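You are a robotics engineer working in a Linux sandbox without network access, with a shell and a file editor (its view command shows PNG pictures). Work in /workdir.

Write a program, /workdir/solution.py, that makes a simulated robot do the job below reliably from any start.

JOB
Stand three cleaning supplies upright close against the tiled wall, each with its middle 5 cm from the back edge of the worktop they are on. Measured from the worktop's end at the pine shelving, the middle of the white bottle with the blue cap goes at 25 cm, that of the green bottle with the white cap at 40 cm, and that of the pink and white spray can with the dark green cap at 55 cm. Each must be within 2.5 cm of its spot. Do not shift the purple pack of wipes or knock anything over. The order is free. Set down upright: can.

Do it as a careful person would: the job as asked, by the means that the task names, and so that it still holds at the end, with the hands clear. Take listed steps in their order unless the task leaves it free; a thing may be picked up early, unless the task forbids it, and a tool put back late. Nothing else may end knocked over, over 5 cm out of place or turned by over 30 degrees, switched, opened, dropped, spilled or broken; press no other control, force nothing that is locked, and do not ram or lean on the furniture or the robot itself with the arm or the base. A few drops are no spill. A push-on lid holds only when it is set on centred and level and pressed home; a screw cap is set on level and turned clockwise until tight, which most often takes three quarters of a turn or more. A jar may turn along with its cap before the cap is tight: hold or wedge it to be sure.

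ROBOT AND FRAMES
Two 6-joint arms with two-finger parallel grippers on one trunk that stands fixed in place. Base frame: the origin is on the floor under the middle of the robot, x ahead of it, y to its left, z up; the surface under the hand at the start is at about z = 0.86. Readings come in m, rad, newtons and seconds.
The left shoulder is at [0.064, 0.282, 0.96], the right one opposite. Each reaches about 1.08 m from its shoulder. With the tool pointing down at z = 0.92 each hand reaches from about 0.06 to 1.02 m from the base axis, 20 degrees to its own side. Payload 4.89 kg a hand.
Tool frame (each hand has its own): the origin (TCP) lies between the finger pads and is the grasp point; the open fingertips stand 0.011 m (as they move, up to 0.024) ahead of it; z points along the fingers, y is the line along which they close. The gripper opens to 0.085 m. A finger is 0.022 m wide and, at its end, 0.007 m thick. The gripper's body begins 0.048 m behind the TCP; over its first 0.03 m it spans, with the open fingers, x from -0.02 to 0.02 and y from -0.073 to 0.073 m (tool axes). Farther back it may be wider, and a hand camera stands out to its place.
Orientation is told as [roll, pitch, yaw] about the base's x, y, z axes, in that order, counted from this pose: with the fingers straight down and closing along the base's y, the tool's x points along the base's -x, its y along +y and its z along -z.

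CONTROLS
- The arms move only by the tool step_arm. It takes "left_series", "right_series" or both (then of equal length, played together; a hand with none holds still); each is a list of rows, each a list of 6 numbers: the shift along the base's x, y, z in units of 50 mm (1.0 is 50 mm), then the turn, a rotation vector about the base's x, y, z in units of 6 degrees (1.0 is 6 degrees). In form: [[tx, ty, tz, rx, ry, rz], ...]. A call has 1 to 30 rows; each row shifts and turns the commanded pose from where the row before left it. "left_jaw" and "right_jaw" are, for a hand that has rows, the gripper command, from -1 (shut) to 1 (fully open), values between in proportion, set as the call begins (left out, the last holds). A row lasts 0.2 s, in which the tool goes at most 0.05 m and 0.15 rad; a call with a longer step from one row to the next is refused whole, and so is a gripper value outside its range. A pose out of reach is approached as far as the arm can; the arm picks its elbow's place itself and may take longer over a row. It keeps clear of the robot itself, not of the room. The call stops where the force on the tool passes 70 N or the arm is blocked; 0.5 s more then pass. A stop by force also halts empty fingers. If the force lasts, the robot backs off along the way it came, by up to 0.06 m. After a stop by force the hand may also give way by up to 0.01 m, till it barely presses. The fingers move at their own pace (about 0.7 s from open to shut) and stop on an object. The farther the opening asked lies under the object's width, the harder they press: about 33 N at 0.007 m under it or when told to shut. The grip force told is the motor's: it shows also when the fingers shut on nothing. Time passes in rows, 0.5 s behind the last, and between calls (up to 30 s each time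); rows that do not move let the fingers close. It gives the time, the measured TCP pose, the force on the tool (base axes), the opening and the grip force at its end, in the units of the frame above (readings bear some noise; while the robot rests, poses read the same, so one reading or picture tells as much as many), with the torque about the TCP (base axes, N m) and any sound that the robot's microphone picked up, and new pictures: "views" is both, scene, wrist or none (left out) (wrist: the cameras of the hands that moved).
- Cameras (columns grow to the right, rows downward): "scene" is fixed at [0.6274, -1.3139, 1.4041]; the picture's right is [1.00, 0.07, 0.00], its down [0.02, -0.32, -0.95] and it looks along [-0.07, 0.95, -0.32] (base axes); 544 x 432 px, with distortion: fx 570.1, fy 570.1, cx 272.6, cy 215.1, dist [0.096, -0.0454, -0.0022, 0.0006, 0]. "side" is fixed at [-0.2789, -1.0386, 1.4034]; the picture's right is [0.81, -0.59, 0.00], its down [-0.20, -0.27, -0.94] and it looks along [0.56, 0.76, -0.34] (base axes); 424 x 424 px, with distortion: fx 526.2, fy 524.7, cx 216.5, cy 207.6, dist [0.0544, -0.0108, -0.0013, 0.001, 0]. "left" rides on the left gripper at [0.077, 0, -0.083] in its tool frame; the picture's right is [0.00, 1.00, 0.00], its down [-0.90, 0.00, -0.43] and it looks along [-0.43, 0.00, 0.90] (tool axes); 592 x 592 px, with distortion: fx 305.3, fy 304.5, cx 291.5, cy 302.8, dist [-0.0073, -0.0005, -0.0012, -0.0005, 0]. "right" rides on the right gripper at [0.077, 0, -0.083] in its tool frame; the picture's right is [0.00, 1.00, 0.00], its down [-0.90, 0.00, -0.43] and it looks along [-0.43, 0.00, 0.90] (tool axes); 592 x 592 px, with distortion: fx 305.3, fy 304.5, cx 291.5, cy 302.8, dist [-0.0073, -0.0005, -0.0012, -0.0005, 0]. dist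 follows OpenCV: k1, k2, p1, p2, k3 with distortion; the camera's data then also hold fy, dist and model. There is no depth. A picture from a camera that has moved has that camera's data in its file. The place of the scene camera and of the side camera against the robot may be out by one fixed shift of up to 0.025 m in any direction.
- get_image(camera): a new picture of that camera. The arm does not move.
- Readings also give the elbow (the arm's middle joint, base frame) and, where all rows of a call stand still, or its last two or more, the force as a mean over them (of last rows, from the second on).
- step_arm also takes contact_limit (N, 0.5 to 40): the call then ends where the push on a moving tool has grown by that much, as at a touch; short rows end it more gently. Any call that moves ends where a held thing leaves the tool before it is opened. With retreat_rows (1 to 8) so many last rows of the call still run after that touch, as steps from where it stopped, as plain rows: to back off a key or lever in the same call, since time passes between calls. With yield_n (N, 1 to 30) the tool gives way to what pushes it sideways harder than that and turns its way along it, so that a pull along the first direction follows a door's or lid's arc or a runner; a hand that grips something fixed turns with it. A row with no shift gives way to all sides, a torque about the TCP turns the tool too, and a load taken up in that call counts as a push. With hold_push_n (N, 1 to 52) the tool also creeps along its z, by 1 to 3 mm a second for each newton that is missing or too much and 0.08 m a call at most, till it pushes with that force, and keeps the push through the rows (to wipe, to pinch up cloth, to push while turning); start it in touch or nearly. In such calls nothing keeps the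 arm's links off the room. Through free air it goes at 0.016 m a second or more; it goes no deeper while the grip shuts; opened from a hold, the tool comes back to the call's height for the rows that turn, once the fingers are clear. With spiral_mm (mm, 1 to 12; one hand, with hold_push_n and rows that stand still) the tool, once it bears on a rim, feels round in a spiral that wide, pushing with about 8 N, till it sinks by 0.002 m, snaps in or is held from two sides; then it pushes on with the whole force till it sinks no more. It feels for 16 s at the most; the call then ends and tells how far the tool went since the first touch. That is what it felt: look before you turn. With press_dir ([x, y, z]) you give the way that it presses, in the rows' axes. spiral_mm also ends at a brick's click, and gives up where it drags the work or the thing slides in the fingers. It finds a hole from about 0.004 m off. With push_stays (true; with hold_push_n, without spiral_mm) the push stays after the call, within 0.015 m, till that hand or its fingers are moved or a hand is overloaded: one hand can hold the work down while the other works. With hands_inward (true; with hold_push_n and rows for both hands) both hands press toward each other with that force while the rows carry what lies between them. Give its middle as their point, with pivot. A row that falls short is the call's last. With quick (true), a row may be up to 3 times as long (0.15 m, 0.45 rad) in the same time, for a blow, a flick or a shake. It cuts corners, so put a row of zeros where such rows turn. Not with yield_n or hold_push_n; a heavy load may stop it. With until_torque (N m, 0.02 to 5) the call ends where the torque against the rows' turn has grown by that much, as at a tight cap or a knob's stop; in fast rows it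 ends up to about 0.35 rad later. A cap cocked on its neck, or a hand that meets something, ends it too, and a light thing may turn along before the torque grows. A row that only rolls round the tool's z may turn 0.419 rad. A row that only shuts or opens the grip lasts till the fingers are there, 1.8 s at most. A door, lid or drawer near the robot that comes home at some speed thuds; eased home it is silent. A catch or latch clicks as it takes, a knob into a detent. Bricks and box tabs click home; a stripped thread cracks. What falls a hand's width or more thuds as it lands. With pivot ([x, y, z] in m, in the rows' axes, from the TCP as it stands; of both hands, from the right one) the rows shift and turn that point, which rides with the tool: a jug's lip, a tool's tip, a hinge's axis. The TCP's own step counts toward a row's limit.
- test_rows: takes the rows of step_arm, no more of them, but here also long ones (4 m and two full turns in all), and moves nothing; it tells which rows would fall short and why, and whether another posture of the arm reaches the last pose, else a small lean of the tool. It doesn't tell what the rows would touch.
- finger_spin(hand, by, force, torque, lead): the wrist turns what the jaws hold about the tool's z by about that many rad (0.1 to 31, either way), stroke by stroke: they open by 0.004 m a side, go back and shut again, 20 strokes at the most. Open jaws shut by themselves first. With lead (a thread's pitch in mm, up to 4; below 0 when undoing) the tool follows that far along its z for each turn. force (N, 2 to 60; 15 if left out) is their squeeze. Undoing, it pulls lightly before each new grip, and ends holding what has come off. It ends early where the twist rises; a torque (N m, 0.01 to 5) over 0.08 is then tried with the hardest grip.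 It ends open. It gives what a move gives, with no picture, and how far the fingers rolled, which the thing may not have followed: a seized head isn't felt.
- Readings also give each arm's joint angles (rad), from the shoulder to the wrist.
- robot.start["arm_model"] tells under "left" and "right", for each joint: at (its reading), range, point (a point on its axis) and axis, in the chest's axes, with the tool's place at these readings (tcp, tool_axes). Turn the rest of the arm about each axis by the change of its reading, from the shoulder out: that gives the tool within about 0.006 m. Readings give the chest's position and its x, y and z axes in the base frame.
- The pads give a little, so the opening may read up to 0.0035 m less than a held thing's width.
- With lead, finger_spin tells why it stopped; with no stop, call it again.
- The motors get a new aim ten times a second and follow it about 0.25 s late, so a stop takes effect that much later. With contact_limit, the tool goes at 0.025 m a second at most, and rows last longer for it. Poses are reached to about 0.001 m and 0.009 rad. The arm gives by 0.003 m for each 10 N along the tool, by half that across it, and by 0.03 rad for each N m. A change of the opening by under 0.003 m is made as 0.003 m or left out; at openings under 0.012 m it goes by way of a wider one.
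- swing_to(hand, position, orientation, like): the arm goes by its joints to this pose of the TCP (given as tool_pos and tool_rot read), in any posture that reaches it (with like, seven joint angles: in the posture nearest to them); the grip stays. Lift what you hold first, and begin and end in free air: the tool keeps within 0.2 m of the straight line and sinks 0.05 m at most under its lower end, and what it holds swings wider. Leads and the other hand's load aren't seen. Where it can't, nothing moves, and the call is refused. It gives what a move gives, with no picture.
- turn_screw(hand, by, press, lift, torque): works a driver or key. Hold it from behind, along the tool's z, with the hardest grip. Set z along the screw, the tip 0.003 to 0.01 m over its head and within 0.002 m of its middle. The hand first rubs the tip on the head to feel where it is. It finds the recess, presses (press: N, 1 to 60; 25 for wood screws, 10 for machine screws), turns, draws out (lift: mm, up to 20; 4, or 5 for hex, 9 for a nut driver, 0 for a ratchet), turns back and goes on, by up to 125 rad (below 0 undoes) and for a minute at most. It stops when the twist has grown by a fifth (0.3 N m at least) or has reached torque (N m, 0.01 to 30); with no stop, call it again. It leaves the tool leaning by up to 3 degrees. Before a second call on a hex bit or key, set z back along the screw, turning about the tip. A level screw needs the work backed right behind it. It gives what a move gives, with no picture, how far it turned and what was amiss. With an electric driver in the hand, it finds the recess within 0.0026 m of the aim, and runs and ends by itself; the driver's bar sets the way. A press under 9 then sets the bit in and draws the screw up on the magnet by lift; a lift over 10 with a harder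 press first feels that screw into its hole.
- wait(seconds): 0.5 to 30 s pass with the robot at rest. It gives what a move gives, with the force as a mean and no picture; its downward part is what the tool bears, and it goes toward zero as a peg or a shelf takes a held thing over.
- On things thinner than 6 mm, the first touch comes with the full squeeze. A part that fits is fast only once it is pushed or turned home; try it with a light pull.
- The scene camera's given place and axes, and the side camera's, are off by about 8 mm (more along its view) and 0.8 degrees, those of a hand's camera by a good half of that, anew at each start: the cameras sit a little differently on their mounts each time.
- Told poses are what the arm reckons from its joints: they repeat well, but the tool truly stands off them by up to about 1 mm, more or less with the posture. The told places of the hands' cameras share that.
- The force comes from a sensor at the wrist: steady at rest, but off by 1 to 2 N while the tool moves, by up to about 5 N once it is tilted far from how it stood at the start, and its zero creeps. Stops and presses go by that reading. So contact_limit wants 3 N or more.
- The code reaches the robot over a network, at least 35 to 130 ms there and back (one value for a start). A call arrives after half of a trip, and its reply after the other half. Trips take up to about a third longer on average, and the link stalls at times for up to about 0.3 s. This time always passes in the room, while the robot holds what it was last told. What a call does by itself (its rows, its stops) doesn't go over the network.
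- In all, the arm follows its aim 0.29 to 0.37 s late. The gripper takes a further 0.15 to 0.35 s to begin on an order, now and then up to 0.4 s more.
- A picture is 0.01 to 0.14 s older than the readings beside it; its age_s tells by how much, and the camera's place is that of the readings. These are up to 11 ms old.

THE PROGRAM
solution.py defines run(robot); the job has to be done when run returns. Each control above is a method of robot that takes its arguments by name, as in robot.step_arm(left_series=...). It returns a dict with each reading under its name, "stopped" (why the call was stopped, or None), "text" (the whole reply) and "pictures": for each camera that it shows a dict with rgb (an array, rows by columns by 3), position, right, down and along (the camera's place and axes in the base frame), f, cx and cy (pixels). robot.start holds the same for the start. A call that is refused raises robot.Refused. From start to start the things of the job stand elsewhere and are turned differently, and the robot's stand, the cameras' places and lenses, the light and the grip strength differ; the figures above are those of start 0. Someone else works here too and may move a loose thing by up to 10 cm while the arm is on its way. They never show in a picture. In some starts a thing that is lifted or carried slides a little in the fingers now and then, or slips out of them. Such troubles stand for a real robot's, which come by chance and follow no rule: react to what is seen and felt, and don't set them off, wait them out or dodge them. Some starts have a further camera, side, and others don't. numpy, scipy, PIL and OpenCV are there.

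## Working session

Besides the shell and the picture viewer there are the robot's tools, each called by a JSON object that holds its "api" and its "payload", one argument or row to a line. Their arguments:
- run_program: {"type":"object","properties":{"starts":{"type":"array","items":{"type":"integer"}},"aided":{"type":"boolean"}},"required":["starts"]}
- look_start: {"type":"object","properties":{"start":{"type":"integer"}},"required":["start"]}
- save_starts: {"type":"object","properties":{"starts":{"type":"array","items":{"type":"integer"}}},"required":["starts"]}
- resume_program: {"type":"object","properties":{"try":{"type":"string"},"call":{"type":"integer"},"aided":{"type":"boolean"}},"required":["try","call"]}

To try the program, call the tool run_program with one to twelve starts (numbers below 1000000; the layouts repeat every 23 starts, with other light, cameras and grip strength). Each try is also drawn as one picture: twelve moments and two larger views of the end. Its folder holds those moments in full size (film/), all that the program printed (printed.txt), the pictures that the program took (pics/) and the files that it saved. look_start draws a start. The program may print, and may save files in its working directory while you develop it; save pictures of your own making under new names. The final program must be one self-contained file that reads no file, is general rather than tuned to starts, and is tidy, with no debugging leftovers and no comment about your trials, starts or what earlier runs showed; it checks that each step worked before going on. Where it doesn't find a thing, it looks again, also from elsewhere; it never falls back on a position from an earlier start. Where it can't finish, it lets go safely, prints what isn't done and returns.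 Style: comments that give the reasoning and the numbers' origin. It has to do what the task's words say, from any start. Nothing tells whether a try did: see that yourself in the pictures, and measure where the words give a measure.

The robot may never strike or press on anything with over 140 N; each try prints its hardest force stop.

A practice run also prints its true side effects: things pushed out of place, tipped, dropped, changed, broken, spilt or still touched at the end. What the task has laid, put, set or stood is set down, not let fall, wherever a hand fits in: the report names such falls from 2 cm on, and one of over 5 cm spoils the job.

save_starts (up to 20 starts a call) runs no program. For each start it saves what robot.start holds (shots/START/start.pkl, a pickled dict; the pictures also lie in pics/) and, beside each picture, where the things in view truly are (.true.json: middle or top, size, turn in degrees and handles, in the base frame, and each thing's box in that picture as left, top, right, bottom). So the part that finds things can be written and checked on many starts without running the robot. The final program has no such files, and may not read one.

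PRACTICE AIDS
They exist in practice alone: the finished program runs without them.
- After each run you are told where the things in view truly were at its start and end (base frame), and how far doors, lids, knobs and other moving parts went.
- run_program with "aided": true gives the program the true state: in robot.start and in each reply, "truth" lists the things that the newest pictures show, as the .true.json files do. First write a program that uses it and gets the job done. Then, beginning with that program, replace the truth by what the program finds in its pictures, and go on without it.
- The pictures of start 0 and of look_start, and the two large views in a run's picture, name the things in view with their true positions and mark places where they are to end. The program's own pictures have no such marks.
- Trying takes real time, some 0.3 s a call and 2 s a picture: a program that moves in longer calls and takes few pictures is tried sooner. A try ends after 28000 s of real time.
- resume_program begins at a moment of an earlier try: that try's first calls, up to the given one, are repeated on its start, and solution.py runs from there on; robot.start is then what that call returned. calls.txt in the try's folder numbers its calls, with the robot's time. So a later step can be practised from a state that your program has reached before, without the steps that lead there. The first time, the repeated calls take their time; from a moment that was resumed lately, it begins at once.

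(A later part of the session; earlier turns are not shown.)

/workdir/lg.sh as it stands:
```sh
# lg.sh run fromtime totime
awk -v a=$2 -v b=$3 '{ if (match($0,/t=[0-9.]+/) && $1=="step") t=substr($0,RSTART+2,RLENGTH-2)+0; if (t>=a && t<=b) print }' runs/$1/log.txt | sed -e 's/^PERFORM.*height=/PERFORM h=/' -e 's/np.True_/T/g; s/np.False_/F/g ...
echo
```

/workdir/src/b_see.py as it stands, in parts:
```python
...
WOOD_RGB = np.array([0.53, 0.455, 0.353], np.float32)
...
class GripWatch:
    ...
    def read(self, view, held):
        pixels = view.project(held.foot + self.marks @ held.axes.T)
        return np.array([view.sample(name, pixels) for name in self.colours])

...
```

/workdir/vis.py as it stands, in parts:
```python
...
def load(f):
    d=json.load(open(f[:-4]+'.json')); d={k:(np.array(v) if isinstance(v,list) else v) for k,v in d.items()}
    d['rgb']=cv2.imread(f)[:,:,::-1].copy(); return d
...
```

{"api": "run_program", "payload": {
  "starts": [115,116,119,122,123,125],
  "aided": true
}}

```text
start 115: the program ran to its end; ended at 419 s after 186 calls; force stops 0; side effects: sponge was pushed out of place; picture: runs/014_start115/film.png
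truly, at the start (base frame, m): cream cleaner middle [0.537, 0.163, 0.963], turned 0.0 degrees; kitchen unit worktop top [0.591, -0.253, 0.86], turned -90.0 degrees; washing-up liquid middle [0.321, 0.037, 0.972], turned 0.0 degrees; air freshener can middle [0.447, -0.073, 0.957], turned 23.0 degrees; pack of floor wipes middle [0.311, -0.351, 0.886], turned 109.0 degrees; cream cleaner flip lid middle [0.537, 0.163, 1.07], turned to -0.0 degrees (shut 0.0, open 150.0); lid middle [0.447, -0.073, 1.05], turned 23.0 degrees; sponge middle [0.53, -0.22, 0.876]; steel scourer middle [0.64, -0.28, 0.877]; wooden scrubbing brush middle [0.54, 0.23, 0.907], turned 0.0 degrees; towel roll middle [0.616, 0.48, 1.051]; vinegar bowl middle [0.55, -0.39, 0.894], turned 0.0 degrees; vinegar mister cap middle [0.703, 0.37, 0.978], turned -70.0 degrees; water mister button middle [0.734, 0.321, 0.981], slid to -0.0 (shut 0.0, open 0.004); water mister cap middle [0.734, 0.321, 0.978], turned -70.0 degrees; sign slider middle [0.592, 0.523, 1.278], slid to 0.0 (shut 0.0, open 0.058)
truly, at the end (base frame, m): cream cleaner middle [0.935, 0.145, 0.963], turned 32.0 degrees; kitchen unit worktop top [0.591, -0.253, 0.86], turned -90.0 degrees; washing-up liquid middle [0.935, -0.006, 0.973], turned -92.0 degrees; air freshener can middle [0.935, -0.157, 0.957], turned 148.0 degrees; pack of floor wipes middle [0.311, -0.351, 0.886], turned 109.0 degrees; sesame jar middle [0.582, 0.518, 1.544], turned -90.0 degrees; sign slider middle [0.592, 0.523, 1.278], slid to 0.0 (shut 0.0, open 0.058); dishwasher sign middle [0.621, 0.528, 1.278], turned 0.0 degrees; semolina jar middle [0.562, 0.648, 1.539], turned -92.0 degrees
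truly, parts that move: cream cleaner flip lid turns from 0 (shut) to 150 (open) degrees: -0 at the start, -0 to -0 on the way, -0 at the end; water mister button slides from 0 (shut) to 4 (open) mm: -0 at the start, -0 to -0 on the way, -0 at the end; sign slider slides from 0 (shut) to 58 (open) mm: 0 at the start, 0 to 0 on the way, 0 at the end; vinegar mister button slides from 0 (shut) to 4 (open) mm: -0 at the start, -0 to -0 on the way, -0 at the end; soap mister button slides from 0 (shut) to 4 (open) mm: -0 at the start, -0 to -0 on the way, -0 at the end
room 0.988 0.395 0.0
green r h120 t55 w0 yaw 0 op85 ->[0.05 0.4 ] 
  DROP d0.21 a0.58
green r h100 t52 w1 yaw 100 op85 ->[0.05 0.4 ] 
  lies [0.256 0.422 0.023] 100  0
spray r h135 t56 w0 yaw 0 op85 ->[0.05 0.55] 
  DROP d0.41 a0.43
spray r h100 t52 w1 yaw 170 op85 ->[0.05 0.55] 
  lies [0.575 0.61  0.028] 170  0
white r h140 t55 w0 yaw 1 op85 ->[0.05 0.25] 
  DROP d0.23 a0.34
white l h145 t47 w0 yaw 34 op85 ->[0.05 0.25] 
Done: the white bottle stands 4 mm from its spot.
Done: the green bottle stands 6 mm from its spot.
Done: the spray can stands 4 mm from its spot.
clock 419 real 447 pics 70

start 116: the program ran to its end; ended at 356 s after 152 calls; force stops 0; side effects: washing up liquid tipped; washing up liquid was dropped, not set down; cream cleaner was dropped, not set down; polish aerosol was dropped, not set down; picture: runs/014_start116/film.png
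truly, at the start (base frame, m): cream cleaner middle [0.572, 0.302, 0.963], turned 0.0 degrees; kitchen unit worktop top [0.591, -0.253, 0.86], turned -90.0 degrees; washing-up liquid middle [0.391, 0.182, 0.972], turned 0.0 degrees; air freshener can middle [0.42, -0.262, 0.957], turned -47.0 degrees; pack of floor wipes middle [0.246, -0.441, 0.886], turned 92.0 degrees; cream cleaner flip lid middle [0.572, 0.302, 1.07], turned to -0.0 degrees (shut 0.0, open 150.0); lid middle [0.42, -0.262, 1.05], turned -47.0 degrees; wooden scrubbing brush middle [0.54, 0.23, 0.907], turned 0.0 degrees; sponge middle [0.53, -0.22, 0.876]; water mister button middle [0.734, 0.321, 0.981], slid to -0.0 (shut 0.0, open 0.004); water mister cap middle [0.734, 0.321, 0.978], turned -70.0 degrees; towel roll middle [0.616, 0.48, 1.051]; steel scourer middle [0.64, -0.28, 0.877]; vinegar bowl middle [0.55, -0.39, 0.894], turned 0.0 degrees; soap mister cap middle [0.75, 0.378, 0.978], turned -70.0 degrees; water mister middle [0.734, 0.321, 0.915], turned -70.0 degrees
truly, at the end (base frame, m): cream cleaner middle [0.937, 0.145, 0.963], turned 119.0 degrees; kitchen unit worktop top [0.591, -0.253, 0.86], turned -90.0 degrees; washing-up liquid middle [0.774, 0.19, 0.885], turned -104.0 degrees; air freshener can middle [0.938, -0.155, 0.957], turned -58.0 degrees; pack of floor wipes middle [0.246, -0.441, 0.886], turned 92.0 degrees; sesame jar middle [0.582, 0.518, 1.544], turned -90.0 degrees; dishwasher sign middle [0.621, 0.528, 1.278], turned 0.0 degrees; semolina jar middle [0.562, 0.648, 1.539], turned -92.0 degrees
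truly, parts that move: cream cleaner flip lid turns from 0 (shut) to 150 (open) degrees: -0 at the start, -0 to -0 on the way, -0 at the end; water mister button slides from 0 (shut) to 4 (open) mm: -0 at the start, -0 to -0 on the way, -0 at the end; sign slider slides from 0 (shut) to 58 (open) mm: 0 at the start, 0 to 0 on the way, 0 at the end; vinegar mister button slides from 0 (shut) to 4 (open) mm: -0 at the start, -0 to -0 on the way, -0 at the end; soap mister button slides from 0 (shut) to 4 (open) mm: -0 at the start, -0 to -0 on the way, -0 at the end; top kitchen unit drawer slides from 0 (shut) to 655 (open) mm: 0 at the start, 0 to 0 on the way, 0 at the end; second kitchen unit drawer slides from 0 (shut) to 655 (open) mm: 0 at the start, 0 to 0 on the way, 0 at the end
room 0.994 0.393 -0.3
green r h120 t55 w0 yaw -4 op85 ->[0.05 0.4 ] 
  DROP d0.41 a0.29
spray l h135 t56 w0 yaw -20 op85 ->[0.05 0.55] 
  DROP d0.46 a0.38
spray r h135 t56 w0 yaw 0 op85 ->[0.05 0.55] 
white r h140 t55 w0 yaw 6 op85 ->[0.05 0.25] 
  DROP d0.45 a0.59
white r h100 t52 w1 yaw -100 op85 ->[0.05 0.25] 
  lies [0.506 0.513 0.023] -100  0
Done: the white bottle stands 3 mm from its spot.
Not done: the green bottle lies on its side.
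Done: the spray can stands 1 mm from its spot.
clock 356 real 384 pics 57

start 119: the program ran to its end; ended at 423 s after 182 calls; force stops 0; side effects: pot brush tipped; cream cleaner tipped; pot brush was pushed out of place; picture: runs/014_start119/film.png
truly, at the start (base frame, m): cream cleaner middle [0.475, -0.131, 0.963], turned 0.0 degrees; kitchen unit worktop top [0.641, -0.303, 0.86], turned -90.0 degrees; washing-up liquid middle [0.366, -0.042, 0.972], turned 0.0 degrees; air freshener can middle [0.373, -0.497, 0.957], turned 117.0 degrees; pack of floor wipes middle [0.326, -0.735, 0.886], turned 163.0 degrees; wooden scrubbing brush middle [0.59, 0.18, 0.907], turned 0.0 degrees; lid middle [0.373, -0.497, 1.05], turned 117.0 degrees; vinegar bowl middle [0.6, -0.44, 0.894], turned 0.0 degrees; water mister button middle [0.784, 0.271, 0.981], slid to -0.0 (shut 0.0, open 0.004); water mister cap middle [0.784, 0.271, 0.978], turned -70.0 degrees; cream cleaner flip lid middle [0.475, -0.131, 1.07], turned to -0.0 degrees (shut 0.0, open 150.0); towel roll middle [0.666, 0.43, 1.051]; mug middle [0.59, -0.61, 0.907], turned 150.0 degrees; steel scourer middle [0.69, -0.33, 0.877]; sponge middle [0.58, -0.27, 0.876]; water jug middle [0.83, -0.44, 0.965], turned -160.0 degrees
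truly, at the end (base frame, m): cream cleaner middle [0.914, -0.071, 0.883], turned 48.0 degrees; kitchen unit worktop top [0.641, -0.303, 0.86], turned -90.0 degrees; washing-up liquid middle [1.003, -0.054, 0.972], turned -77.0 degrees; air freshener can middle [0.986, -0.204, 0.957], turned -164.0 degrees; pack of floor wipes middle [0.326, -0.735, 0.886], turned 163.0 degrees; sesame jar middle [0.632, 0.468, 1.544], turned -90.0 degrees; sesame jar clip middle [0.565, 0.468, 1.65], turned to -0.0 degrees (shut 0.0, open 80.0); sign slider middle [0.642, 0.473, 1.278], slid to 0.0 (shut 0.0, open 0.058); semolina jar middle [0.612, 0.598, 1.539], turned -92.0 degrees; semolina jar clip middle [0.552, 0.6, 1.64], turned to -0.0 degrees (shut 0.0, open 80.0); dishwasher sign middle [0.671, 0.478, 1.278], turned 0.0 degrees
truly, parts that move: water mister button slides from 0 (shut) to 4 (open) mm: -0 at the start, -0 to -0 on the way, -0 at the end; cream cleaner flip lid turns from 0 (shut) to 150 (open) degrees: -0 at the start, -0 to -0 on the way, 0 at the end; sign slider slides from 0 (shut) to 58 (open) mm: 0 at the start, 0 to 0 on the way, 0 at the end; soap mister button slides from 0 (shut) to 4 (open) mm: -0 at the start, -0 to -0 on the way, -0 at the end; sesame jar clip turns from 0 (shut) to 80 (open) degrees: -0 at the start, -0 to -0 on the way, -0 at the end; vinegar mister button slides from 0 (shut) to 4 (open) mm: -0 at the start, -0 to -0 on the way, -0 at the end; semolina jar clip turns from 0 (shut) to 80 (open) degrees: -0 at the start, -0 to -0 on the way, -0 at the end; top kitchen unit drawer slides from 0 (shut) to 655 (open) mm: 0 at the start, 0 to 0 on the way, 0 at the end
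room 1.039 0.345 0.2
green r h120 t55 w0 yaw 0 op85 ->[0.05 0.4 ] 
  DROP d0.18 a0.24
  stop t=56 stopped in row 24 (right hand): the held thing left the tool; the comm
The green bottle needs another try: the right arm was stopped: stopped in row 24 (right hand): the held thing left the tool; the commanded pose is now the measured one.
green l h112 t58 w1 yaw -165 op85 ->[0.05 0.4 ] 
  lies [0.397 0.18  0.023] -165  0
white r h140 t55 w0 yaw 0 op85 ->[0.05 0.25] 
  DROP d0.35 a0.50
white r h140 t55 w0 yaw -6 op85 ->[0.05 0.25] 
  stop t=259 stopped in row 7 (right hand): the held thing left the tool; the comma
The white bottle needs another try: it slipped out of the fingers.
spray r h135 t56 w0 yaw -100 op85 ->[0.05 0.55] 
  DROP d0.48 a0.28
spray r h135 t56 w0 yaw 0 op85 ->[0.05 0.55] 
Not done: the white bottle lies on its side.
Done: the green bottle stands 11 mm from its spot.
Done: the spray can stands 3 mm from its spot.
clock 423 real 442 pics 68

start 122: the program ran to its end; ended at 672 s after 288 calls; force stops 0; side effects: none; picture: runs/014_start122/film.png
truly, at the start (base frame, m): cream cleaner middle [0.38, 0.051, 0.963], turned 0.0 degrees; kitchen unit worktop top [0.591, -0.253, 0.86], turned -90.0 degrees; washing-up liquid middle [0.281, -0.1, 0.972], turned 0.0 degrees; air freshener can middle [0.418, -0.12, 0.957], turned 79.0 degrees; pack of floor wipes middle [0.299, -0.434, 0.886], turned 20.0 degrees; lid middle [0.418, -0.12, 1.05], turned 79.0 degrees; cream cleaner flip lid middle [0.38, 0.051, 1.07], turned to -0.0 degrees (shut 0.0, open 150.0); sponge middle [0.53, -0.22, 0.876]; vinegar bowl middle [0.55, -0.39, 0.894], turned 0.0 degrees; steel scourer middle [0.64, -0.28, 0.877]; wooden scrubbing brush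 middle [0.54, 0.23, 0.907], turned 0.0 degrees; towel roll middle [0.616, 0.48, 1.051]; vinegar mister cap middle [0.703, 0.37, 0.978], turned -70.0 degrees; water mister button middle [0.734, 0.321, 0.981], slid to -0.0 (shut 0.0, open 0.004); sign slider middle [0.592, 0.523, 1.278], slid to 0.0 (shut 0.0, open 0.058); water mister cap middle [0.734, 0.321, 0.978], turned -70.0 degrees
truly, at the end (base frame, m): cream cleaner middle [0.934, 0.145, 0.963], turned 39.0 degrees; kitchen unit worktop top [0.591, -0.253, 0.86], turned -90.0 degrees; washing-up liquid middle [0.937, -0.007, 0.972], turned -165.0 degrees; air freshener can middle [0.939, -0.154, 0.957], turned 33.0 degrees; pack of floor wipes middle [0.299, -0.434, 0.886], turned 20.0 degrees; sign slider middle [0.592, 0.523, 1.278], slid to 0.0 (shut 0.0, open 0.058)
truly, parts that move: cream cleaner flip lid turns from 0 (shut) to 150 (open) degrees: -0 at the start, -0 to -0 on the way, -0 at the end; water mister button slides from 0 (shut) to 4 (open) mm: -0 at the start, -0 to -0 on the way, -0 at the end; sign slider slides from 0 (shut) to 58 (open) mm: 0 at the start, 0 to 0 on the way, 0 at the end; vinegar mister button slides from 0 (shut) to 4 (open) mm: -0 at the start, -0 to -0 on the way, -0 at the end; soap mister button slides from 0 (shut) to 4 (open) mm: -0 at the start, -0 to -0 on the way, -0 at the end; top kitchen unit drawer slides from 0 (shut) to 655 (open) mm: 0 at the start, 0 to 0 on the way, 0 at the end; second kitchen unit drawer slides from 0 (shut) to 655 (open) mm: 0 at the start, 0 to 0 on the way, 0 at the end
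room 0.991 0.396 0.2
green l h125 t47 w0 yaw 2 op85 ->[0.05 0.4 ] 
  DROP d0.24 a0.27
  stop t=60 stopped in row 30 (left hand): the held thing left the tool; the comma
The green bottle needs another try: the left arm was stopped: stopped in row 30 (left hand): the held thing left the tool; the commanded pose is now the measured one.
green l h112 t58 w0 yaw -107 op85 ->[0.05 0.4 ] 
  lies [0.33  0.463 0.036] -107 E 0
spray r h138 t49 w0 yaw 0 op85 ->[0.05 0.55] 
  DROP d0.52 a0.49
spray r h100 t52 w1 yaw 3 op85 ->[0.05 0.55] 
  lies [0.501 0.507 0.037] 3  5
The spray can needs another try: it is not where it was.
spray r h100 t52 w1 yaw 3 op85 ->[0.05 0.55] 
  lies [0.502 0.506 0.037] 3  5
The spray can needs another try: it is not where it was.
spray r h100 t52 w1 yaw 3 op85 ->[0.05 0.55] 
  lies [0.502 0.506 0.036] 3  6
The spray can needs another try: it is not where it was.
spray r h100 t52 w1 yaw 3 op85 ->[0.05 0.55] 
  lies [0.497 0.506 0.038] 3  4
  slid h107 b10 t51
white r h140 t55 w0 yaw 0 op85 ->[0.05 0.25] 
  DROP d0.44 a0.51
white l h100 t52 w0 yaw -165 op85 ->[0.05 0.25] 
  lies [0.565 0.534 0.04 ] -165 E 0
  stop t=492 stopped in row 14 (left hand): the held thing left the tool; the comma
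The white bottle needs another try: it slipped out of the fingers.
white l h100 t52 w0 yaw -163 op85 ->[0.05 0.25] 
  lies [0.596 0.542 0.04 ] -163 E 0
  stop t=559 stopped in row 12 (left hand): the held thing left the tool; the comma
The white bottle needs another try: it slipped out of the fingers.
white l h140 t55 w0 yaw 48 op85 ->[0.05 0.25] 
  slid h151 b8 t55
Done: the white bottle stands 7 mm from its spot.
Done: the green bottle stands 6 mm from its spot.
Done: the spray can stands 2 mm from its spot.
clock 672 real 679 pics 107

start 123: the program ran to its end; ended at 421 s after 183 calls; force stops 0; side effects: cream cleaner was dropped, not set down; polish aerosol was dropped, not set down; picture: runs/014_start123/film.png
truly, at the start (base frame, m): cream cleaner middle [0.299, 0.132, 0.963], turned 0.0 degrees; kitchen unit worktop top [0.641, -0.303, 0.86], turned -90.0 degrees; washing-up liquid middle [0.275, -0.101, 0.972], turned 0.0 degrees; air freshener can middle [0.456, -0.501, 0.957], turned -52.0 degrees; pack of floor wipes middle [0.34, -0.675, 0.886], turned -10.0 degrees; wooden scrubbing brush middle [0.59, 0.18, 0.907], turned 0.0 degrees; lid middle [0.456, -0.501, 1.05], turned -52.0 degrees; cream cleaner flip lid middle [0.299, 0.132, 1.07], turned to -0.0 degrees (shut 0.0, open 150.0); sponge middle [0.58, -0.27, 0.876]; vinegar bowl middle [0.6, -0.44, 0.894], turned 0.0 degrees; spray arm middle [0.595, -0.07, 0.868], turned 84.0 degrees; water mister button middle [0.784, 0.271, 0.981], slid to -0.0 (shut 0.0, open 0.004); water mister cap middle [0.784, 0.271, 0.978], turned -70.0 degrees; vinegar mister cap middle [0.753, 0.32, 0.978], turned -70.0 degrees; nail brush middle [0.665, -0.08, 0.877], turned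 88.0 degrees; steel scourer middle [0.69, -0.33, 0.877]
truly, at the end (base frame, m): cream cleaner middle [0.989, 0.093, 0.963], turned 28.0 degrees; kitchen unit worktop top [0.641, -0.303, 0.86], turned -90.0 degrees; washing-up liquid middle [0.988, -0.057, 0.973], turned 2.0 degrees; air freshener can middle [0.985, -0.204, 0.957], turned -4.0 degrees; pack of floor wipes middle [0.34, -0.675, 0.886], turned -10.0 degrees; sesame jar middle [0.632, 0.468, 1.544], turned -90.0 degrees; sign slider middle [0.642, 0.473, 1.278], slid to 0.0 (shut 0.0, open 0.058)
truly, parts that move: cream cleaner flip lid turns from 0 (shut) to 150 (open) degrees: -0 at the start, -0 to -0 on the way, -0 at the end; water mister button slides from 0 (shut) to 4 (open) mm: -0 at the start, -0 to -0 on the way, -0 at the end; sign slider slides from 0 (shut) to 58 (open) mm: 0 at the start, 0 to 0 on the way, 0 at the end; vinegar mister button slides from 0 (shut) to 4 (open) mm: -0 at the start, -0 to -0 on the way, -0 at the end; soap mister button slides from 0 (shut) to 4 (open) mm: -0 at the start, -0 to -0 on the way, -0 at the end; top kitchen unit drawer slides from 0 (shut) to 655 (open) mm: 0 at the start, 0 to 0 on the way, 0 at the end; second kitchen unit drawer slides from 0 (shut) to 655 (open) mm: 0 at the start, 0 to 0 on the way, 0 at the end
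room 1.044 0.344 -0.2
green r h120 t55 w0 yaw -10 op85 ->[0.05 0.4 ] 
  DROP d0.20 a0.28
green r h125 t47 w0 yaw 47 op85 ->[0.05 0.4 ] 
spray r h135 t56 w0 yaw -80 op85 ->[0.05 0.55] 
  DROP d0.55 a0.34
spray r h135 t56 w0 yaw 0 op85 ->[0.05 0.55] 
  slid h144 b11 t55
white r h140 t55 w0 yaw 10 op85 ->[0.05 0.25] 
  DROP d0.54 a0.42
white r h140 t55 w0 yaw 2 op85 ->[0.05 0.25] 
Done: the white bottle stands 1 mm from its spot.
Done: the green bottle stands 1 mm from its spot.
Done: the spray can stands 4 mm from its spot.
clock 421 real 437 pics 69

start 125: the program ran to its end; ended at 797 s after 320 calls; force stops 0; side effects: scale brush tipped; washing up liquid tipped; spray arm was pushed out of place; scale brush was pushed out of place; washing up liquid was dropped, not set down; cream cleaner was dropped, not set down; picture: runs/014_start125/film.png
truly, at the start (base frame, m): cream cleaner middle [0.24, 0.183, 0.963], turned 0.0 degrees; kitchen unit worktop top [0.591, -0.253, 0.86], turned -90.0 degrees; washing-up liquid middle [0.246, -0.12, 0.972], turned 0.0 degrees; air freshener can middle [0.334, -0.086, 0.957], turned -105.0 degrees; pack of floor wipes middle [0.335, -0.535, 0.886], turned -151.0 degrees; sponge middle [0.53, -0.22, 0.876]; steel scourer middle [0.64, -0.28, 0.877]; vinegar bowl middle [0.55, -0.39, 0.894], turned 0.0 degrees; lid middle [0.334, -0.086, 1.05], turned -105.0 degrees; cream cleaner flip lid middle [0.24, 0.183, 1.07], turned to -0.0 degrees (shut 0.0, open 150.0); wooden scrubbing brush middle [0.54, 0.23, 0.907], turned 0.0 degrees; water jug middle [0.78, -0.39, 0.965], turned -160.0 degrees; nail brush middle [0.615, -0.03, 0.877], turned 88.0 degrees; towel roll middle [0.616, 0.48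, 1.051]; water mister button middle [0.734, 0.321, 0.981], slid to -0.0 (shut 0.0, open 0.004); spray arm middle [0.545, -0.02, 0.868], turned 84.0 degrees
truly, at the end (base frame, m): cream cleaner middle [0.939, 0.145, 0.963], turned 120.0 degrees; kitchen unit worktop top [0.591, -0.253, 0.86], turned -90.0 degrees; washing-up liquid middle [0.591, 0.263, 0.885], turned 148.0 degrees; air freshener can middle [0.939, -0.157, 0.957], turned -96.0 degrees; pack of floor wipes middle [0.335, -0.535, 0.886], turned -151.0 degrees; sesame jar middle [0.582, 0.518, 1.544], turned -90.0 degrees; sign slider middle [0.592, 0.523, 1.278], slid to 0.0 (shut 0.0, open 0.058); semolina jar middle [0.562, 0.648, 1.539], turned -92.0 degrees
truly, parts that move: cream cleaner flip lid turns from 0 (shut) to 150 (open) degrees: -0 at the start, -0 to -0 on the way, -0 at the end; water mister button slides from 0 (shut) to 4 (open) mm: -0 at the start, -0 to -0 on the way, -0 at the end; sign slider slides from 0 (shut) to 58 (open) mm: 0 at the start, 0 to 0 on the way, 0 at the end; vinegar mister button slides from 0 (shut) to 4 (open) mm: -0 at the start, -0 to -0 on the way, -0 at the end; soap mister button slides from 0 (shut) to 4 (open) mm: -0 at the start, -0 to -0 on the way, -0 at the end; top kitchen unit drawer slides from 0 (shut) to 655 (open) mm: 0 at the start, 0 to 0 on the way, 0 at the end
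ked; the commanded pose now lies on the row's line, as far along as the tool got.
green l h112 t58 w1 yaw -122 op85 ->[0.72 0.35] lying
  lies [0.4   0.13  0.023] -122  0
  stop t=294 stopped in row 2 (left hand): the force on the tool changed by as much
The green bottle needs another try: the left arm was stopped: stopped in row 2 (left hand): the force on the tool changed by as much as was asked; the commanded pose now lies on the row's line, as far along as the tool got.
green l h112 t58 w1 yaw -121 op85 ->[0.72 0.35] lying
  lies [0.4   0.13  0.023] -121  0
  stop t=340 stopped in row 2 (left hand): the force on the tool changed by as much
The green bottle needs another try: the left arm was stopped: stopped in row 2 (left hand): the force on the tool changed by as much as was asked; the commanded pose now lies on the row's line, as far along as the tool got.
green l h112 t58 w1 yaw -122 op85 ->[0.72 0.35] lying
  lies [0.4   0.13  0.023] -122  0
  stop t=387 stopped in row 2 (left hand): the force on the tool changed by as much
The green bottle needs another try: the left arm was stopped: stopped in row 2 (left hand): the force on the tool changed by as much as was asked; the commanded pose now lies on the row's line, as far along as the tool got.
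green l h112 t58 w1 yaw -121 op85 ->[0.72 0.35] lying
  lies [0.4   0.13  0.023] -121  0
  stop t=432 stopped in row 2 (left hand): the force on the tool changed by as much
The green bottle needs another try: the left arm was stopped: stopped in row 2 (left hand): the force on the tool changed by as much as was asked; the commanded pose now lies on the row's line, as far along as the tool got.
green l h112 t58 w1 yaw -121 op85 ->[0.72 0.35] lying
  lies [0.4   0.13  0.023] -121  0
  stop t=479 stopped in row 2 (left hand): the force on the tool changed by as much
The green bottle needs another try: the left arm was stopped: stopped in row 2 (left hand): the force on the tool changed by as much as was asked; the commanded pose now lies on the row's line, as far along as the tool got.
spray r h135 t56 w0 yaw -20 op85 ->[0.05 0.55] 
  DROP d0.55 a0.33
spray r h135 t56 w0 yaw 0 op85 ->[0.05 0.55] 
white r h140 t55 w0 yaw 180 op85 ->[0.05 0.25] 
  DROP d0.52 a0.39
white r h100 t52 w1 yaw 187 op85 ->[0.05 0.25] 
  lies [0.604 0.326 0.023] -172  0
Done: the white bottle stands 2 mm from its spot.
Not done: the green bottle lies on its side.
Done: the spray can stands 2 mm from its spot.
clock 797 real 761 pics 112
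```

```bash
cd /workdir && F='^[lr] t=[0-9.]* \[0\.\(2[67]\|3[56]\|5[67]\)[0-9]*, -\?0\.[0-9]*, 1\.\(4\|3\|2[56]\)'; sh lg.sh 014_start122 465 562 | grep -v "$F" | cut -c1-150; echo; sh lg.sh 014_start125 30 300 | grep -v "$F" | cut -c1-150 | grep -v 'watch False'; grep -h -A4 "'contact_limit': 4" runs/014_start123/log.txt | grep step | cut -c1-130
```

```text
SURVEY 4 [('white', [0.436, -0.138, 0.9], -165, F, 'E', 0, 0.53), ('green', [0.937, -0.008, 0.96], 13, T, '', 90, 0.31), ('spray', [0.942, -0.154, 0.9
PERFORM h=0.1, back=np.float64(0.020675675675675676), tilt=0.9075712110370514, across_wide=False) left
l t=476.3 [0.434, -0.137, 1.031, -0.662, -2.884] w 0.0851 F [-0.8, 1.8, 0.0] pic74 |  refit [0.4456, -0.1364, 0.9] -165 1 0.2 |  refit [0.4358, -0.138
l t=480.1 [0.436, -0.139, 0.971, -0.665, -2.891] w 0.0851 F [-0.5, 1.7, -0.1] {'cl': 6}  pic75 |  refit [0.4389, -0.1389, 0.9] -165 1 0.58 |  refit [0
l t=483.3 [0.436, -0.138, 0.92, -0.667, -2.891] w 0.0851 F [-0.7, 1.9, -0.5] {'cl': 6} 
l t=486.1 [0.436, -0.139, 0.92, -0.667, -2.891] w 0.0464 F [-0.4, 1.6, -0.6] {'left_jaw': -1.0}  pic76
l t=488.2 [0.435, -0.139, 0.945, -0.661, -2.892] w 0.0464 F [-0.8, 1.6, -7.7] pic77 |  watch False 0.1 0.021 52
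l t=492.0 [0.436, -0.138, 1.019, 0.099, -2.889] w 0.0343 F [-0.5, 0.1, -0.2] {} stopped in row 14 (left hand) LEFT
l t=493.9 [0.436, -0.138, 1.019, 0.101, -2.889] w 0.0 F [-0.4, 0.3, -0.1] {'left_jaw': -1.0} 
l t=497.0 [0.436, -0.138, 1.135, 0.101, -2.889] w 0.0 F [-0.4, 0.3, -0.5]
SURVEY 4 [('white', [0.404, -0.146, 0.9], -163, F, 'E', 0, 0.49), ('green', [0.938, -0.008, 0.96], 13, T, '', 90, 0.31), ('spray', [0.942, -0.155, 0.9
PERFORM h=0.1, back=np.float64(0.020675675675675676), tilt=0.9075712110370514, across_wide=False) left
l t=534.4 [0.405, -0.145, 1.029, -0.66, -2.844] w 0.0851 F [-0.7, 1.8, -0.4] pic82 |  refit [0.3999, -0.1453, 0.9] -163 1 0.33 |  refit [0.4044, -0.14
l t=538.1 [0.405, -0.144, 0.971, -0.665, -2.844] w 0.0851 F [-0.7, 1.4, 0.1] {'cl': 6}  pic83 |  refit [0.3999, -0.1453, 0.9] -163 1 0.51 |  refit [0.
l t=541.4 [0.404, -0.144, 0.92, -0.663, -2.849] w 0.0851 F [-1.1, 1.4, -0.1] {'cl': 6} 
l t=544.2 [0.404, -0.145, 0.921, -0.663, -2.849] w 0.0464 F [-1.2, 1.7, 0.1] {'left_jaw': -1.0}  pic84
l t=546.2 [0.405, -0.145, 0.945, -0.662, -2.849] w 0.0464 F [-0.4, 1.7, -7.8] pic85 |  watch False 0.1 0.021 52
l t=550.5 [0.405, -0.144, 1.02, 0.119, -2.848] w 0.0455 F [-0.9, 0.3, -7.2] pic86 |  watch False 0.1 0.021 52
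l t=554.9 [0.405, -0.145, 1.095, 0.908, -2.844] w 0.0455 F [0.6, -0.3, -7.5] pic87 |  watch False 0.1 0.021 52
l t=559.0 [0.459, -0.115, 1.1, 0.916, -2.177] w 0.0 F [-0.4, 0.0, 0.2] {} stopped in row 12 (left hand) LEFT
l t=560.9 [0.459, -0.115, 1.1, 0.914, -2.177] w 0.0 F [-0.3, -0.3, 0.5] {'left_jaw': -1.0} 



SURVEY 4 [('white', [0.24, 0.184, 0.96], 0, T, '', 90, 0.66), ('green', [0.245, -0.121, 0.96], 3, T, '', 89, 0.61), ('spray', [0.335, -0.087, 0.96], 0
PERFORM h=0.125, back=0.01, tilt=0.8203047484373349, across_wide=False) right
r t=41.6 [0.236, -0.12, 1.135, 0.819, -0.119] w 0.0851 F [-0.6, -2.4, -0.1] pic8 |  refit [0.2457, -0.1203, 0.96] 3 1 0.71 |  refit [0.2454, -0.1205, 
r t=45.9 [0.236, -0.119, 1.06, 0.817, -0.118] w 0.0851 F [-0.2, -2.2, -0.4] {'cl': 6}  pic9 |  refit [0.2451, -0.12, 0.96] 3 1 0.49 |  refit [0.2454, 
r t=50.2 [0.235, -0.12, 0.985, 0.817, -0.118] w 0.0851 F [-0.3, -2.1, 0.0] {'cl': 6} 
r t=53.0 [0.235, -0.12, 0.986, 0.822, -0.119] w 0.0508 F [-0.7, -1.8, -0.6] {'right_jaw': -1.0}  pic10
r t=58.0 [0.341, -0.196, 1.119, 0.822, -0.001] w 0.0504 F [-0.8, -1.8, -3.5]
r t=62.5 [0.711, -0.05, 1.12, 0.679, 0.003] w 0.0499 F [-0.9, -2.0, -3.5]
r t=65.1 [0.711, -0.05, 1.12, 0.679, 0.003] w 0.0851 F [-0.6, -1.5, -0.9] {'right_jaw': 1.0} 
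r t=67.1 [0.711, -0.05, 1.12, 0.679, 0.003] w 0.0851 F [-0.5, -1.4, -0.9] {'right_jaw': 1.0} 
r t=69.3 [0.711, -0.05, 1.16, 0.679, 0.003] w 0.0851 F [-0.4, -1.6, -1.0]
SURVEY 4 [('white', [0.24, 0.184, 0.96], 0, T, '', 89, 0.68), ('green', [0.599, 0.275, 0.883], -122, F, '', 0, 0.73), ('spray', [0.335, -0.086, 0.96],
PERFORM h=0.112, back=np.float64(0.004), tilt=1.0122909661567112, across_wide=True) left
l t=101.8 [0.592, 0.265, 1.03, -0.557, -2.13] w 0.0851 F [2.8, 1.9, 0.4] pic15 |  refit [0.5962, 0.2744, 0.883] -122 1 0.62 |  refit [0.5989, 0.2744, 
l t=106.9 [0.592, 0.264, 0.937, -0.557, -2.128] w 0.0851 F [3.4, 1.8, 1.3] {'cl': 6}  pic16 |  refit [0.5972, 0.2754, 0.883] -122 1 0.31 |  refit [0.5
l t=108.5 [0.593, 0.264, 0.932, -0.555, -2.128] w 0.0851 F [3.2, 1.8, 1.3] {'cl': 6} stopped in row 2 (left hand) CONTACT
l t=110.5 [0.593, 0.264, 0.932, -0.555, -2.13] w 0.0851 F [3.2, 2.3, 1.2] {'left_jaw': 1.0} 
l t=114.3 [0.592, 0.264, 1.135, -0.564, -2.129] w 0.0851 F [3.0, 1.9, -0.3]
SURVEY 4 [('white', [0.24, 0.184, 0.96], 0, T, '', 90, 0.67), ('green', [0.599, 0.275, 0.883], -122, F, '', 0, 0.73), ('spray', [0.335, -0.087, 0.96],
PERFORM h=0.112, back=np.float64(0.004), tilt=1.0122909661567112, across_wide=True) left
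l t=148.0 [0.592, 0.264, 1.03, -0.559, -2.127] w 0.0851 F [2.6, 2.2, 0.6] pic21 |  refit [0.5961, 0.2748, 0.883] -122 1 0.62 |  refit [0.599, 0.2745, 
l t=153.0 [0.592, 0.265, 0.937, -0.559, -2.126] w 0.0851 F [3.5, 1.7, 0.4] {'cl': 6}  pic22 |  refit [0.5963, 0.2756, 0.883] -122 1 0.28 |  refit [0.5
l t=154.6 [0.593, 0.265, 0.932, -0.557, -2.125] w 0.0851 F [3.4, 1.2, 1.0] {'cl': 6} stopped in row 2 (left hand) CONTACT
l t=156.6 [0.593, 0.265, 0.932, -0.558, -2.128] w 0.0851 F [3.2, 1.4, 0.8] {'left_jaw': 1.0} 
l t=160.3 [0.592, 0.265, 1.135, -0.558, -2.126] w 0.0851 F [3.3, 2.3, 0.6]
SURVEY 4 [('white', [0.24, 0.184, 0.96], 0, T, '', 89, 0.67), ('green', [0.599, 0.275, 0.883], -121, F, '', 0, 0.74), ('spray', [0.335, -0.086, 0.96],
PERFORM h=0.112, back=np.float64(0.004), tilt=1.0122909661567112, across_wide=True) left
l t=194.9 [0.592, 0.264, 1.03, -0.56, -2.127] w 0.0851 F [3.2, 1.6, 0.6] pic27 |  refit [0.5965, 0.2746, 0.883] -121 1 0.63 |  refit [0.5991, 0.2743, 
l t=199.9 [0.592, 0.264, 0.936, -0.555, -2.127] w 0.0851 F [3.3, 1.6, 1.1] {'cl': 6}  pic28 |  refit [0.5968, 0.2758, 0.883] -121 1 0.3 |  refit [0.59
l t=201.6 [0.592, 0.264, 0.931, -0.555, -2.126] w 0.0851 F [3.1, 1.4, 1.3] {'cl': 6} stopped in row 2 (left hand) CONTACT
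l t=203.6 [0.593, 0.264, 0.932, -0.553, -2.127] w 0.0851 F [3.0, 2.1, 1.2] {'left_jaw': 1.0} 
l t=207.3 [0.593, 0.264, 1.134, -0.553, -2.127] w 0.0851 F [3.1, 1.8, -0.2]
SURVEY 4 [('white', [0.24, 0.184, 0.96], 0, T, '', 90, 0.68), ('green', [0.599, 0.275, 0.883], -121, F, '', 0, 0.73), ('spray', [0.335, -0.086, 0.96],
PERFORM h=0.112, back=np.float64(0.004), tilt=1.0122909661567112, across_wide=True) left
l t=240.7 [0.592, 0.266, 1.03, -0.553, -2.121] w 0.0851 F [2.9, 1.6, 0.6] pic33 |  refit [0.5965, 0.2749, 0.883] -121 1 0.62 |  refit [0.5988, 0.2743,
l t=245.7 [0.593, 0.265, 0.937, -0.564, -2.13] w 0.0851 F [3.2, 2.0, 0.6] {'cl': 6}  pic34 |  refit [0.5964, 0.2757, 0.883] -121 1 0.3 |  refit [0.598
l t=247.3 [0.593, 0.265, 0.931, -0.562, -2.13] w 0.0851 F [2.8, 1.8, 2.0] {'cl': 6} stopped in row 2 (left hand) CONTACT
l t=249.3 [0.593, 0.265, 0.932, -0.564, -2.129] w 0.0851 F [3.4, 1.8, 1.6] {'left_jaw': 1.0} 
l t=253.1 [0.593, 0.264, 1.135, -0.564, -2.13] w 0.0851 F [3.3, 1.8, -0.1]
SURVEY 4 [('white', [0.24, 0.184, 0.96], 0, T, '', 90, 0.68), ('green', [0.6, 0.275, 0.883], -122, F, '', 0, 0.73), ('spray', [0.335, -0.087, 0.96], 0
PERFORM h=0.112, back=np.float64(0.004), tilt=1.0122909661567112, across_wide=True) left
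l t=286.9 [0.592, 0.264, 1.03, -0.562, -2.136] w 0.0851 F [3.1, 2.4, 0.6] pic39 |  refit [0.5964, 0.2744, 0.883] -122 1 0.62 |  refit [0.5991, 0.2744,
l t=292.2 [0.592, 0.264, 0.937, -0.555, -2.128] w 0.0851 F [3.4, 2.4, 1.0] {'cl': 6}  pic40 |  refit [0.5967, 0.2754, 0.883] -122 1 0.29 |  refit [0.5
l t=293.8 [0.593, 0.264, 0.931, -0.553, -2.127] w 0.0851 F [3.2, 2.1, 1.1] {'cl': 6} stopped in row 2 (left hand) CONTACT
l t=295.8 [0.593, 0.264, 0.932, -0.555, -2.127] w 0.0851 F [3.2, 1.8, 0.8] {'left_jaw': 1.0} 
l t=299.6 [0.592, 0.264, 1.135, -0.555, -2.129] w 0.0851 F [3.3, 1.9, -0.2]

  step r t=130.3 [0.979, -0.058, 0.985, 0.819, 0.168] w 0.0515 F [-0.6, -2.6, -2.5] {'contact_limit': 4} stopped in row 21 (right 
  step r t=133.4 [0.979, -0.058, 0.985, 0.819, 0.168] w 0.0853 F [-0.6, -2.5, -1.0] {'right_jaw': 1.0} 
  step r t=136.7 [0.979, -0.058, 1.135, 0.815, 0.168] w 0.0853 F [-0.7, -2.3, -1.4] {} 
  step r t=265.0 [0.978, -0.2, 1.002, 0.965, -0.532] w 0.0564 F [0.5, -1.4, -2.1] {'contact_limit': 4} stopped in row 22 (right ha
  step r t=267.9 [0.978, -0.2, 1.002, 0.963, -0.532] w 0.0848 F [0.2, -1.4, -0.9] {'right_jaw': 1.0} 
  step r t=270.8 [0.979, -0.2, 1.135, 0.963, -0.53] w 0.0848 F [-0.5, -1.9, -1.0] {} 
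  step r t=388.9 [0.982, 0.089, 1.0, 0.964, 0.516] w 0.0452 F [-0.8, -3.4, -4.6] {'contact_limit': 4} stopped in row 21 (right han
  step r t=392.1 [0.982, 0.089, 1.0, 0.964, 0.516] w 0.0848 F [-0.7, -2.8, -1.5] {'right_jaw': 1.0} 
  step r t=396.1 [0.851, 0.014, 1.16, 0.964, 0.517] w 0.0848 F [-1.3, -2.9, -1.5] {} 
```

```bash
cd /workdir && grep -n "SURVEY" runs/014_start116/log.txt | tail -1 | cut -c1-200; python3 - <<'E'
import pickle,cv2,numpy as np
ims=[]
for r,i in (('125',15),('125',16),('116',-4),('119',-4)):
    d=pickle.load(open('runs/014_start%s/pics.pkl'%r,'rb')); im=np.asarray(d['pics'][i]['pic']['rgb'])[:,:,::-1].copy()
    ims.append(cv2.resize(im,(450,450),interpolation=cv2.INTER_AREA))
cv2.imwrite('pics/a.png',np.hstack(ims))
E
F='^[lr] t=[0-9.]* \[0\.\(2[67]\|3[56]\|5[67]\)[0-9]*, -\?0\.[0-9]*, 1\.\(4\|3\|2[56]\)'; sh lg.sh 014_start119 240 290 | grep -v "$F" | cut -c1-150
```

```text
198:SURVEY 4 [('white', [0.939, 0.144, 0.96], 118, np.True_, '', 89, 0.45), ('green', [0.765, 0.192, 0.883], -13, np.False_, '', 0, 0.49), ('spray', [0.942, -0.158, 0.96], 0, np.True_, '', 90, 0.51)]

r t=241.2 [0.63, -0.155, 1.068, 0.957, -0.105] w 0.0848 F [0.1, 0.6, -0.1] {'cl': 6}  pic39 |  refit [0.6413, -0.1548, 0.96] -6 1 0.58 |  refit [0.640
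r t=245.1 [0.63, -0.155, 0.999, 0.964, -0.111] w 0.0848 F [0.3, 0.5, -0.1] {'cl': 6} 
r t=247.8 [0.631, -0.154, 0.999, 0.964, -0.112] w 0.0451 F [0.5, 1.4, 0.2] {'right_jaw': -1.0}  pic40
r t=249.8 [0.63, -0.154, 1.024, 0.965, -0.11] w 0.0451 F [-0.1, 0.6, -7.5] pic41 |  watch False 0.14 0.01 55
r t=252.6 [0.63, -0.154, 1.136, 0.965, -0.112] w 0.0451 F [0.3, 0.6, -8.0] pic42 |  watch False 0.14 0.01 55
r t=256.1 [0.771, -0.031, 1.135, 0.96, 0.203] w 0.0451 F [-1.0, -0.5, -7.7] pic43 |  watch False 0.14 0.01 55
r t=258.6 [0.866, 0.052, 1.136, 0.96, 0.429] w 0.002 F [-2.1, -1.0, -0.7] {} stopped in row 7 (right hand) LEFT
r t=260.5 [0.866, 0.052, 1.136, 0.96, 0.43] w 0.0 F [-0.9, -0.4, -0.1] {'right_jaw': -1.0} 
r t=262.7 [0.866, 0.052, 1.176, 0.96, 0.43] w 0.0 F [-0.8, -0.2, -0.8]
l t=274.5 [0.619, 0.114, 1.26, 0.383, 0.001] w 0.0851 F [-0.1, -0.5, 1.1]
r t=277.8 [0.621, -0.276, 1.261, 0.384, 0.003] w 0.0851 F [-0.2, 0.1, -0.1] pic44 pic45
```

View /workdir/pics/a.png

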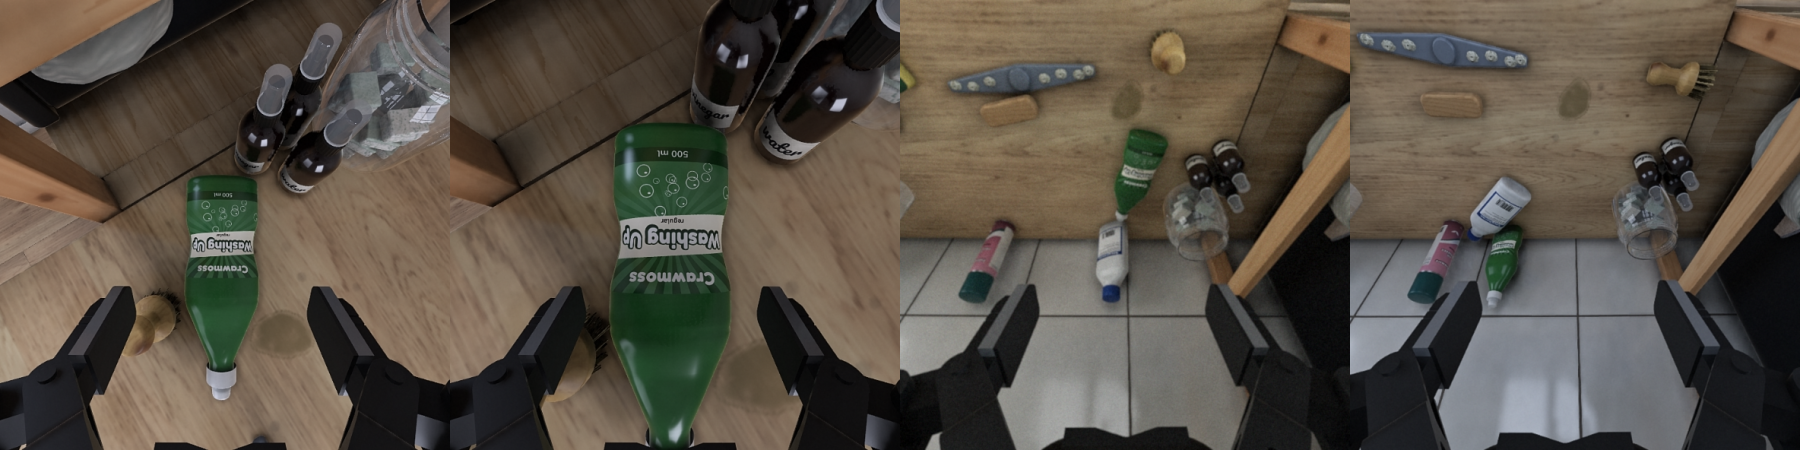

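```bash
cd /workdir && grep -E "refit|PERFORM|picture" runs/014_start122/log.txt | sed -n '/height=0.1, back=np.float64(0.009/,/height=0.14/p' | cut -c1-70 | grep -v PERFORM | tr '\n' ' ' | sed 's/  picture/\np/g' | grep refit | head -12; python3 - <<'E'
import pickle
exec(''.join(open('src/%s.py'%f).read() for f in 'a_head b_see'.split()))
ims=[]
for r,i in (('014_start116',4),('014_start119',6),('014_start125',4),('013_start92',6),('013_start105',4),('013_start114',7),('013_start111',4),('013_start97',5)):
    d=pickle.load(open('runs/%s/pics.pkl'%r,'rb')); pic=d['pics'][i]['pic']
    rgb = cv2.GaussianBlur(np.asarray(pic["rgb"], np.float32), (0, 0), 0.7) + 1
    red, green, blue = np.moveaxis(rgb, -1, 0)
    wooden = (red > 50) & (abs(green / red - 0.87) < 0.11) & (abs(blue / red - 0.63) < 0.18)
    rgb *= WOOD_RGB / np.median(rgb[wooden], axis=0)
    h,s,v=np.moveaxis(cv2.cvtColor(rgb, cv2.COLOR_RGB2HSV), -1, 0)
    im=np.asarray(pic['rgb'])[:,:,::-1].copy(); w=(abs(h-35)<19)&(s>.17)
    im[w&(s>.44)]=(255,0,0); im[w&(s>.5)]=(0,0,255)
    ims.append(cv2.resize(im[:420],(450,319),interpolation=cv2.INTER_AREA))
cv2.imwrite('pics/a.png',np.vstack([np.hstack(ims[:4]),np.hstack(ims[4:])]))
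E
```

```text
p 37 right   refit [0.4999, -0.1117, 0.8963] 3 1 0.58   refit [0.4836, -0.1127, 0.8963] 3 5 0.54 
p 42 right   refit [0.4975, -0.112, 0.8958] 3 1 0.6   refit [0.4834, -0.1128, 0.8958] 3 6 0.54 
p 47 right   refit [0.4953, -0.112, 0.8956] 3 1 0.58   refit [0.4831, -0.1128, 0.8956] 3 7 0.53 
p 52 right   refit [0.4902, -0.1123, 0.8974] 3 1 0.58   refit [0.4819, -0.1128, 0.8974] 3 7 0.5 
p 53 right   refit [0.4845, -0.1123, 0.8974] 3 1 0.46   refit [0.4821, -0.1127, 0.8974] 3 8 0.5 
```

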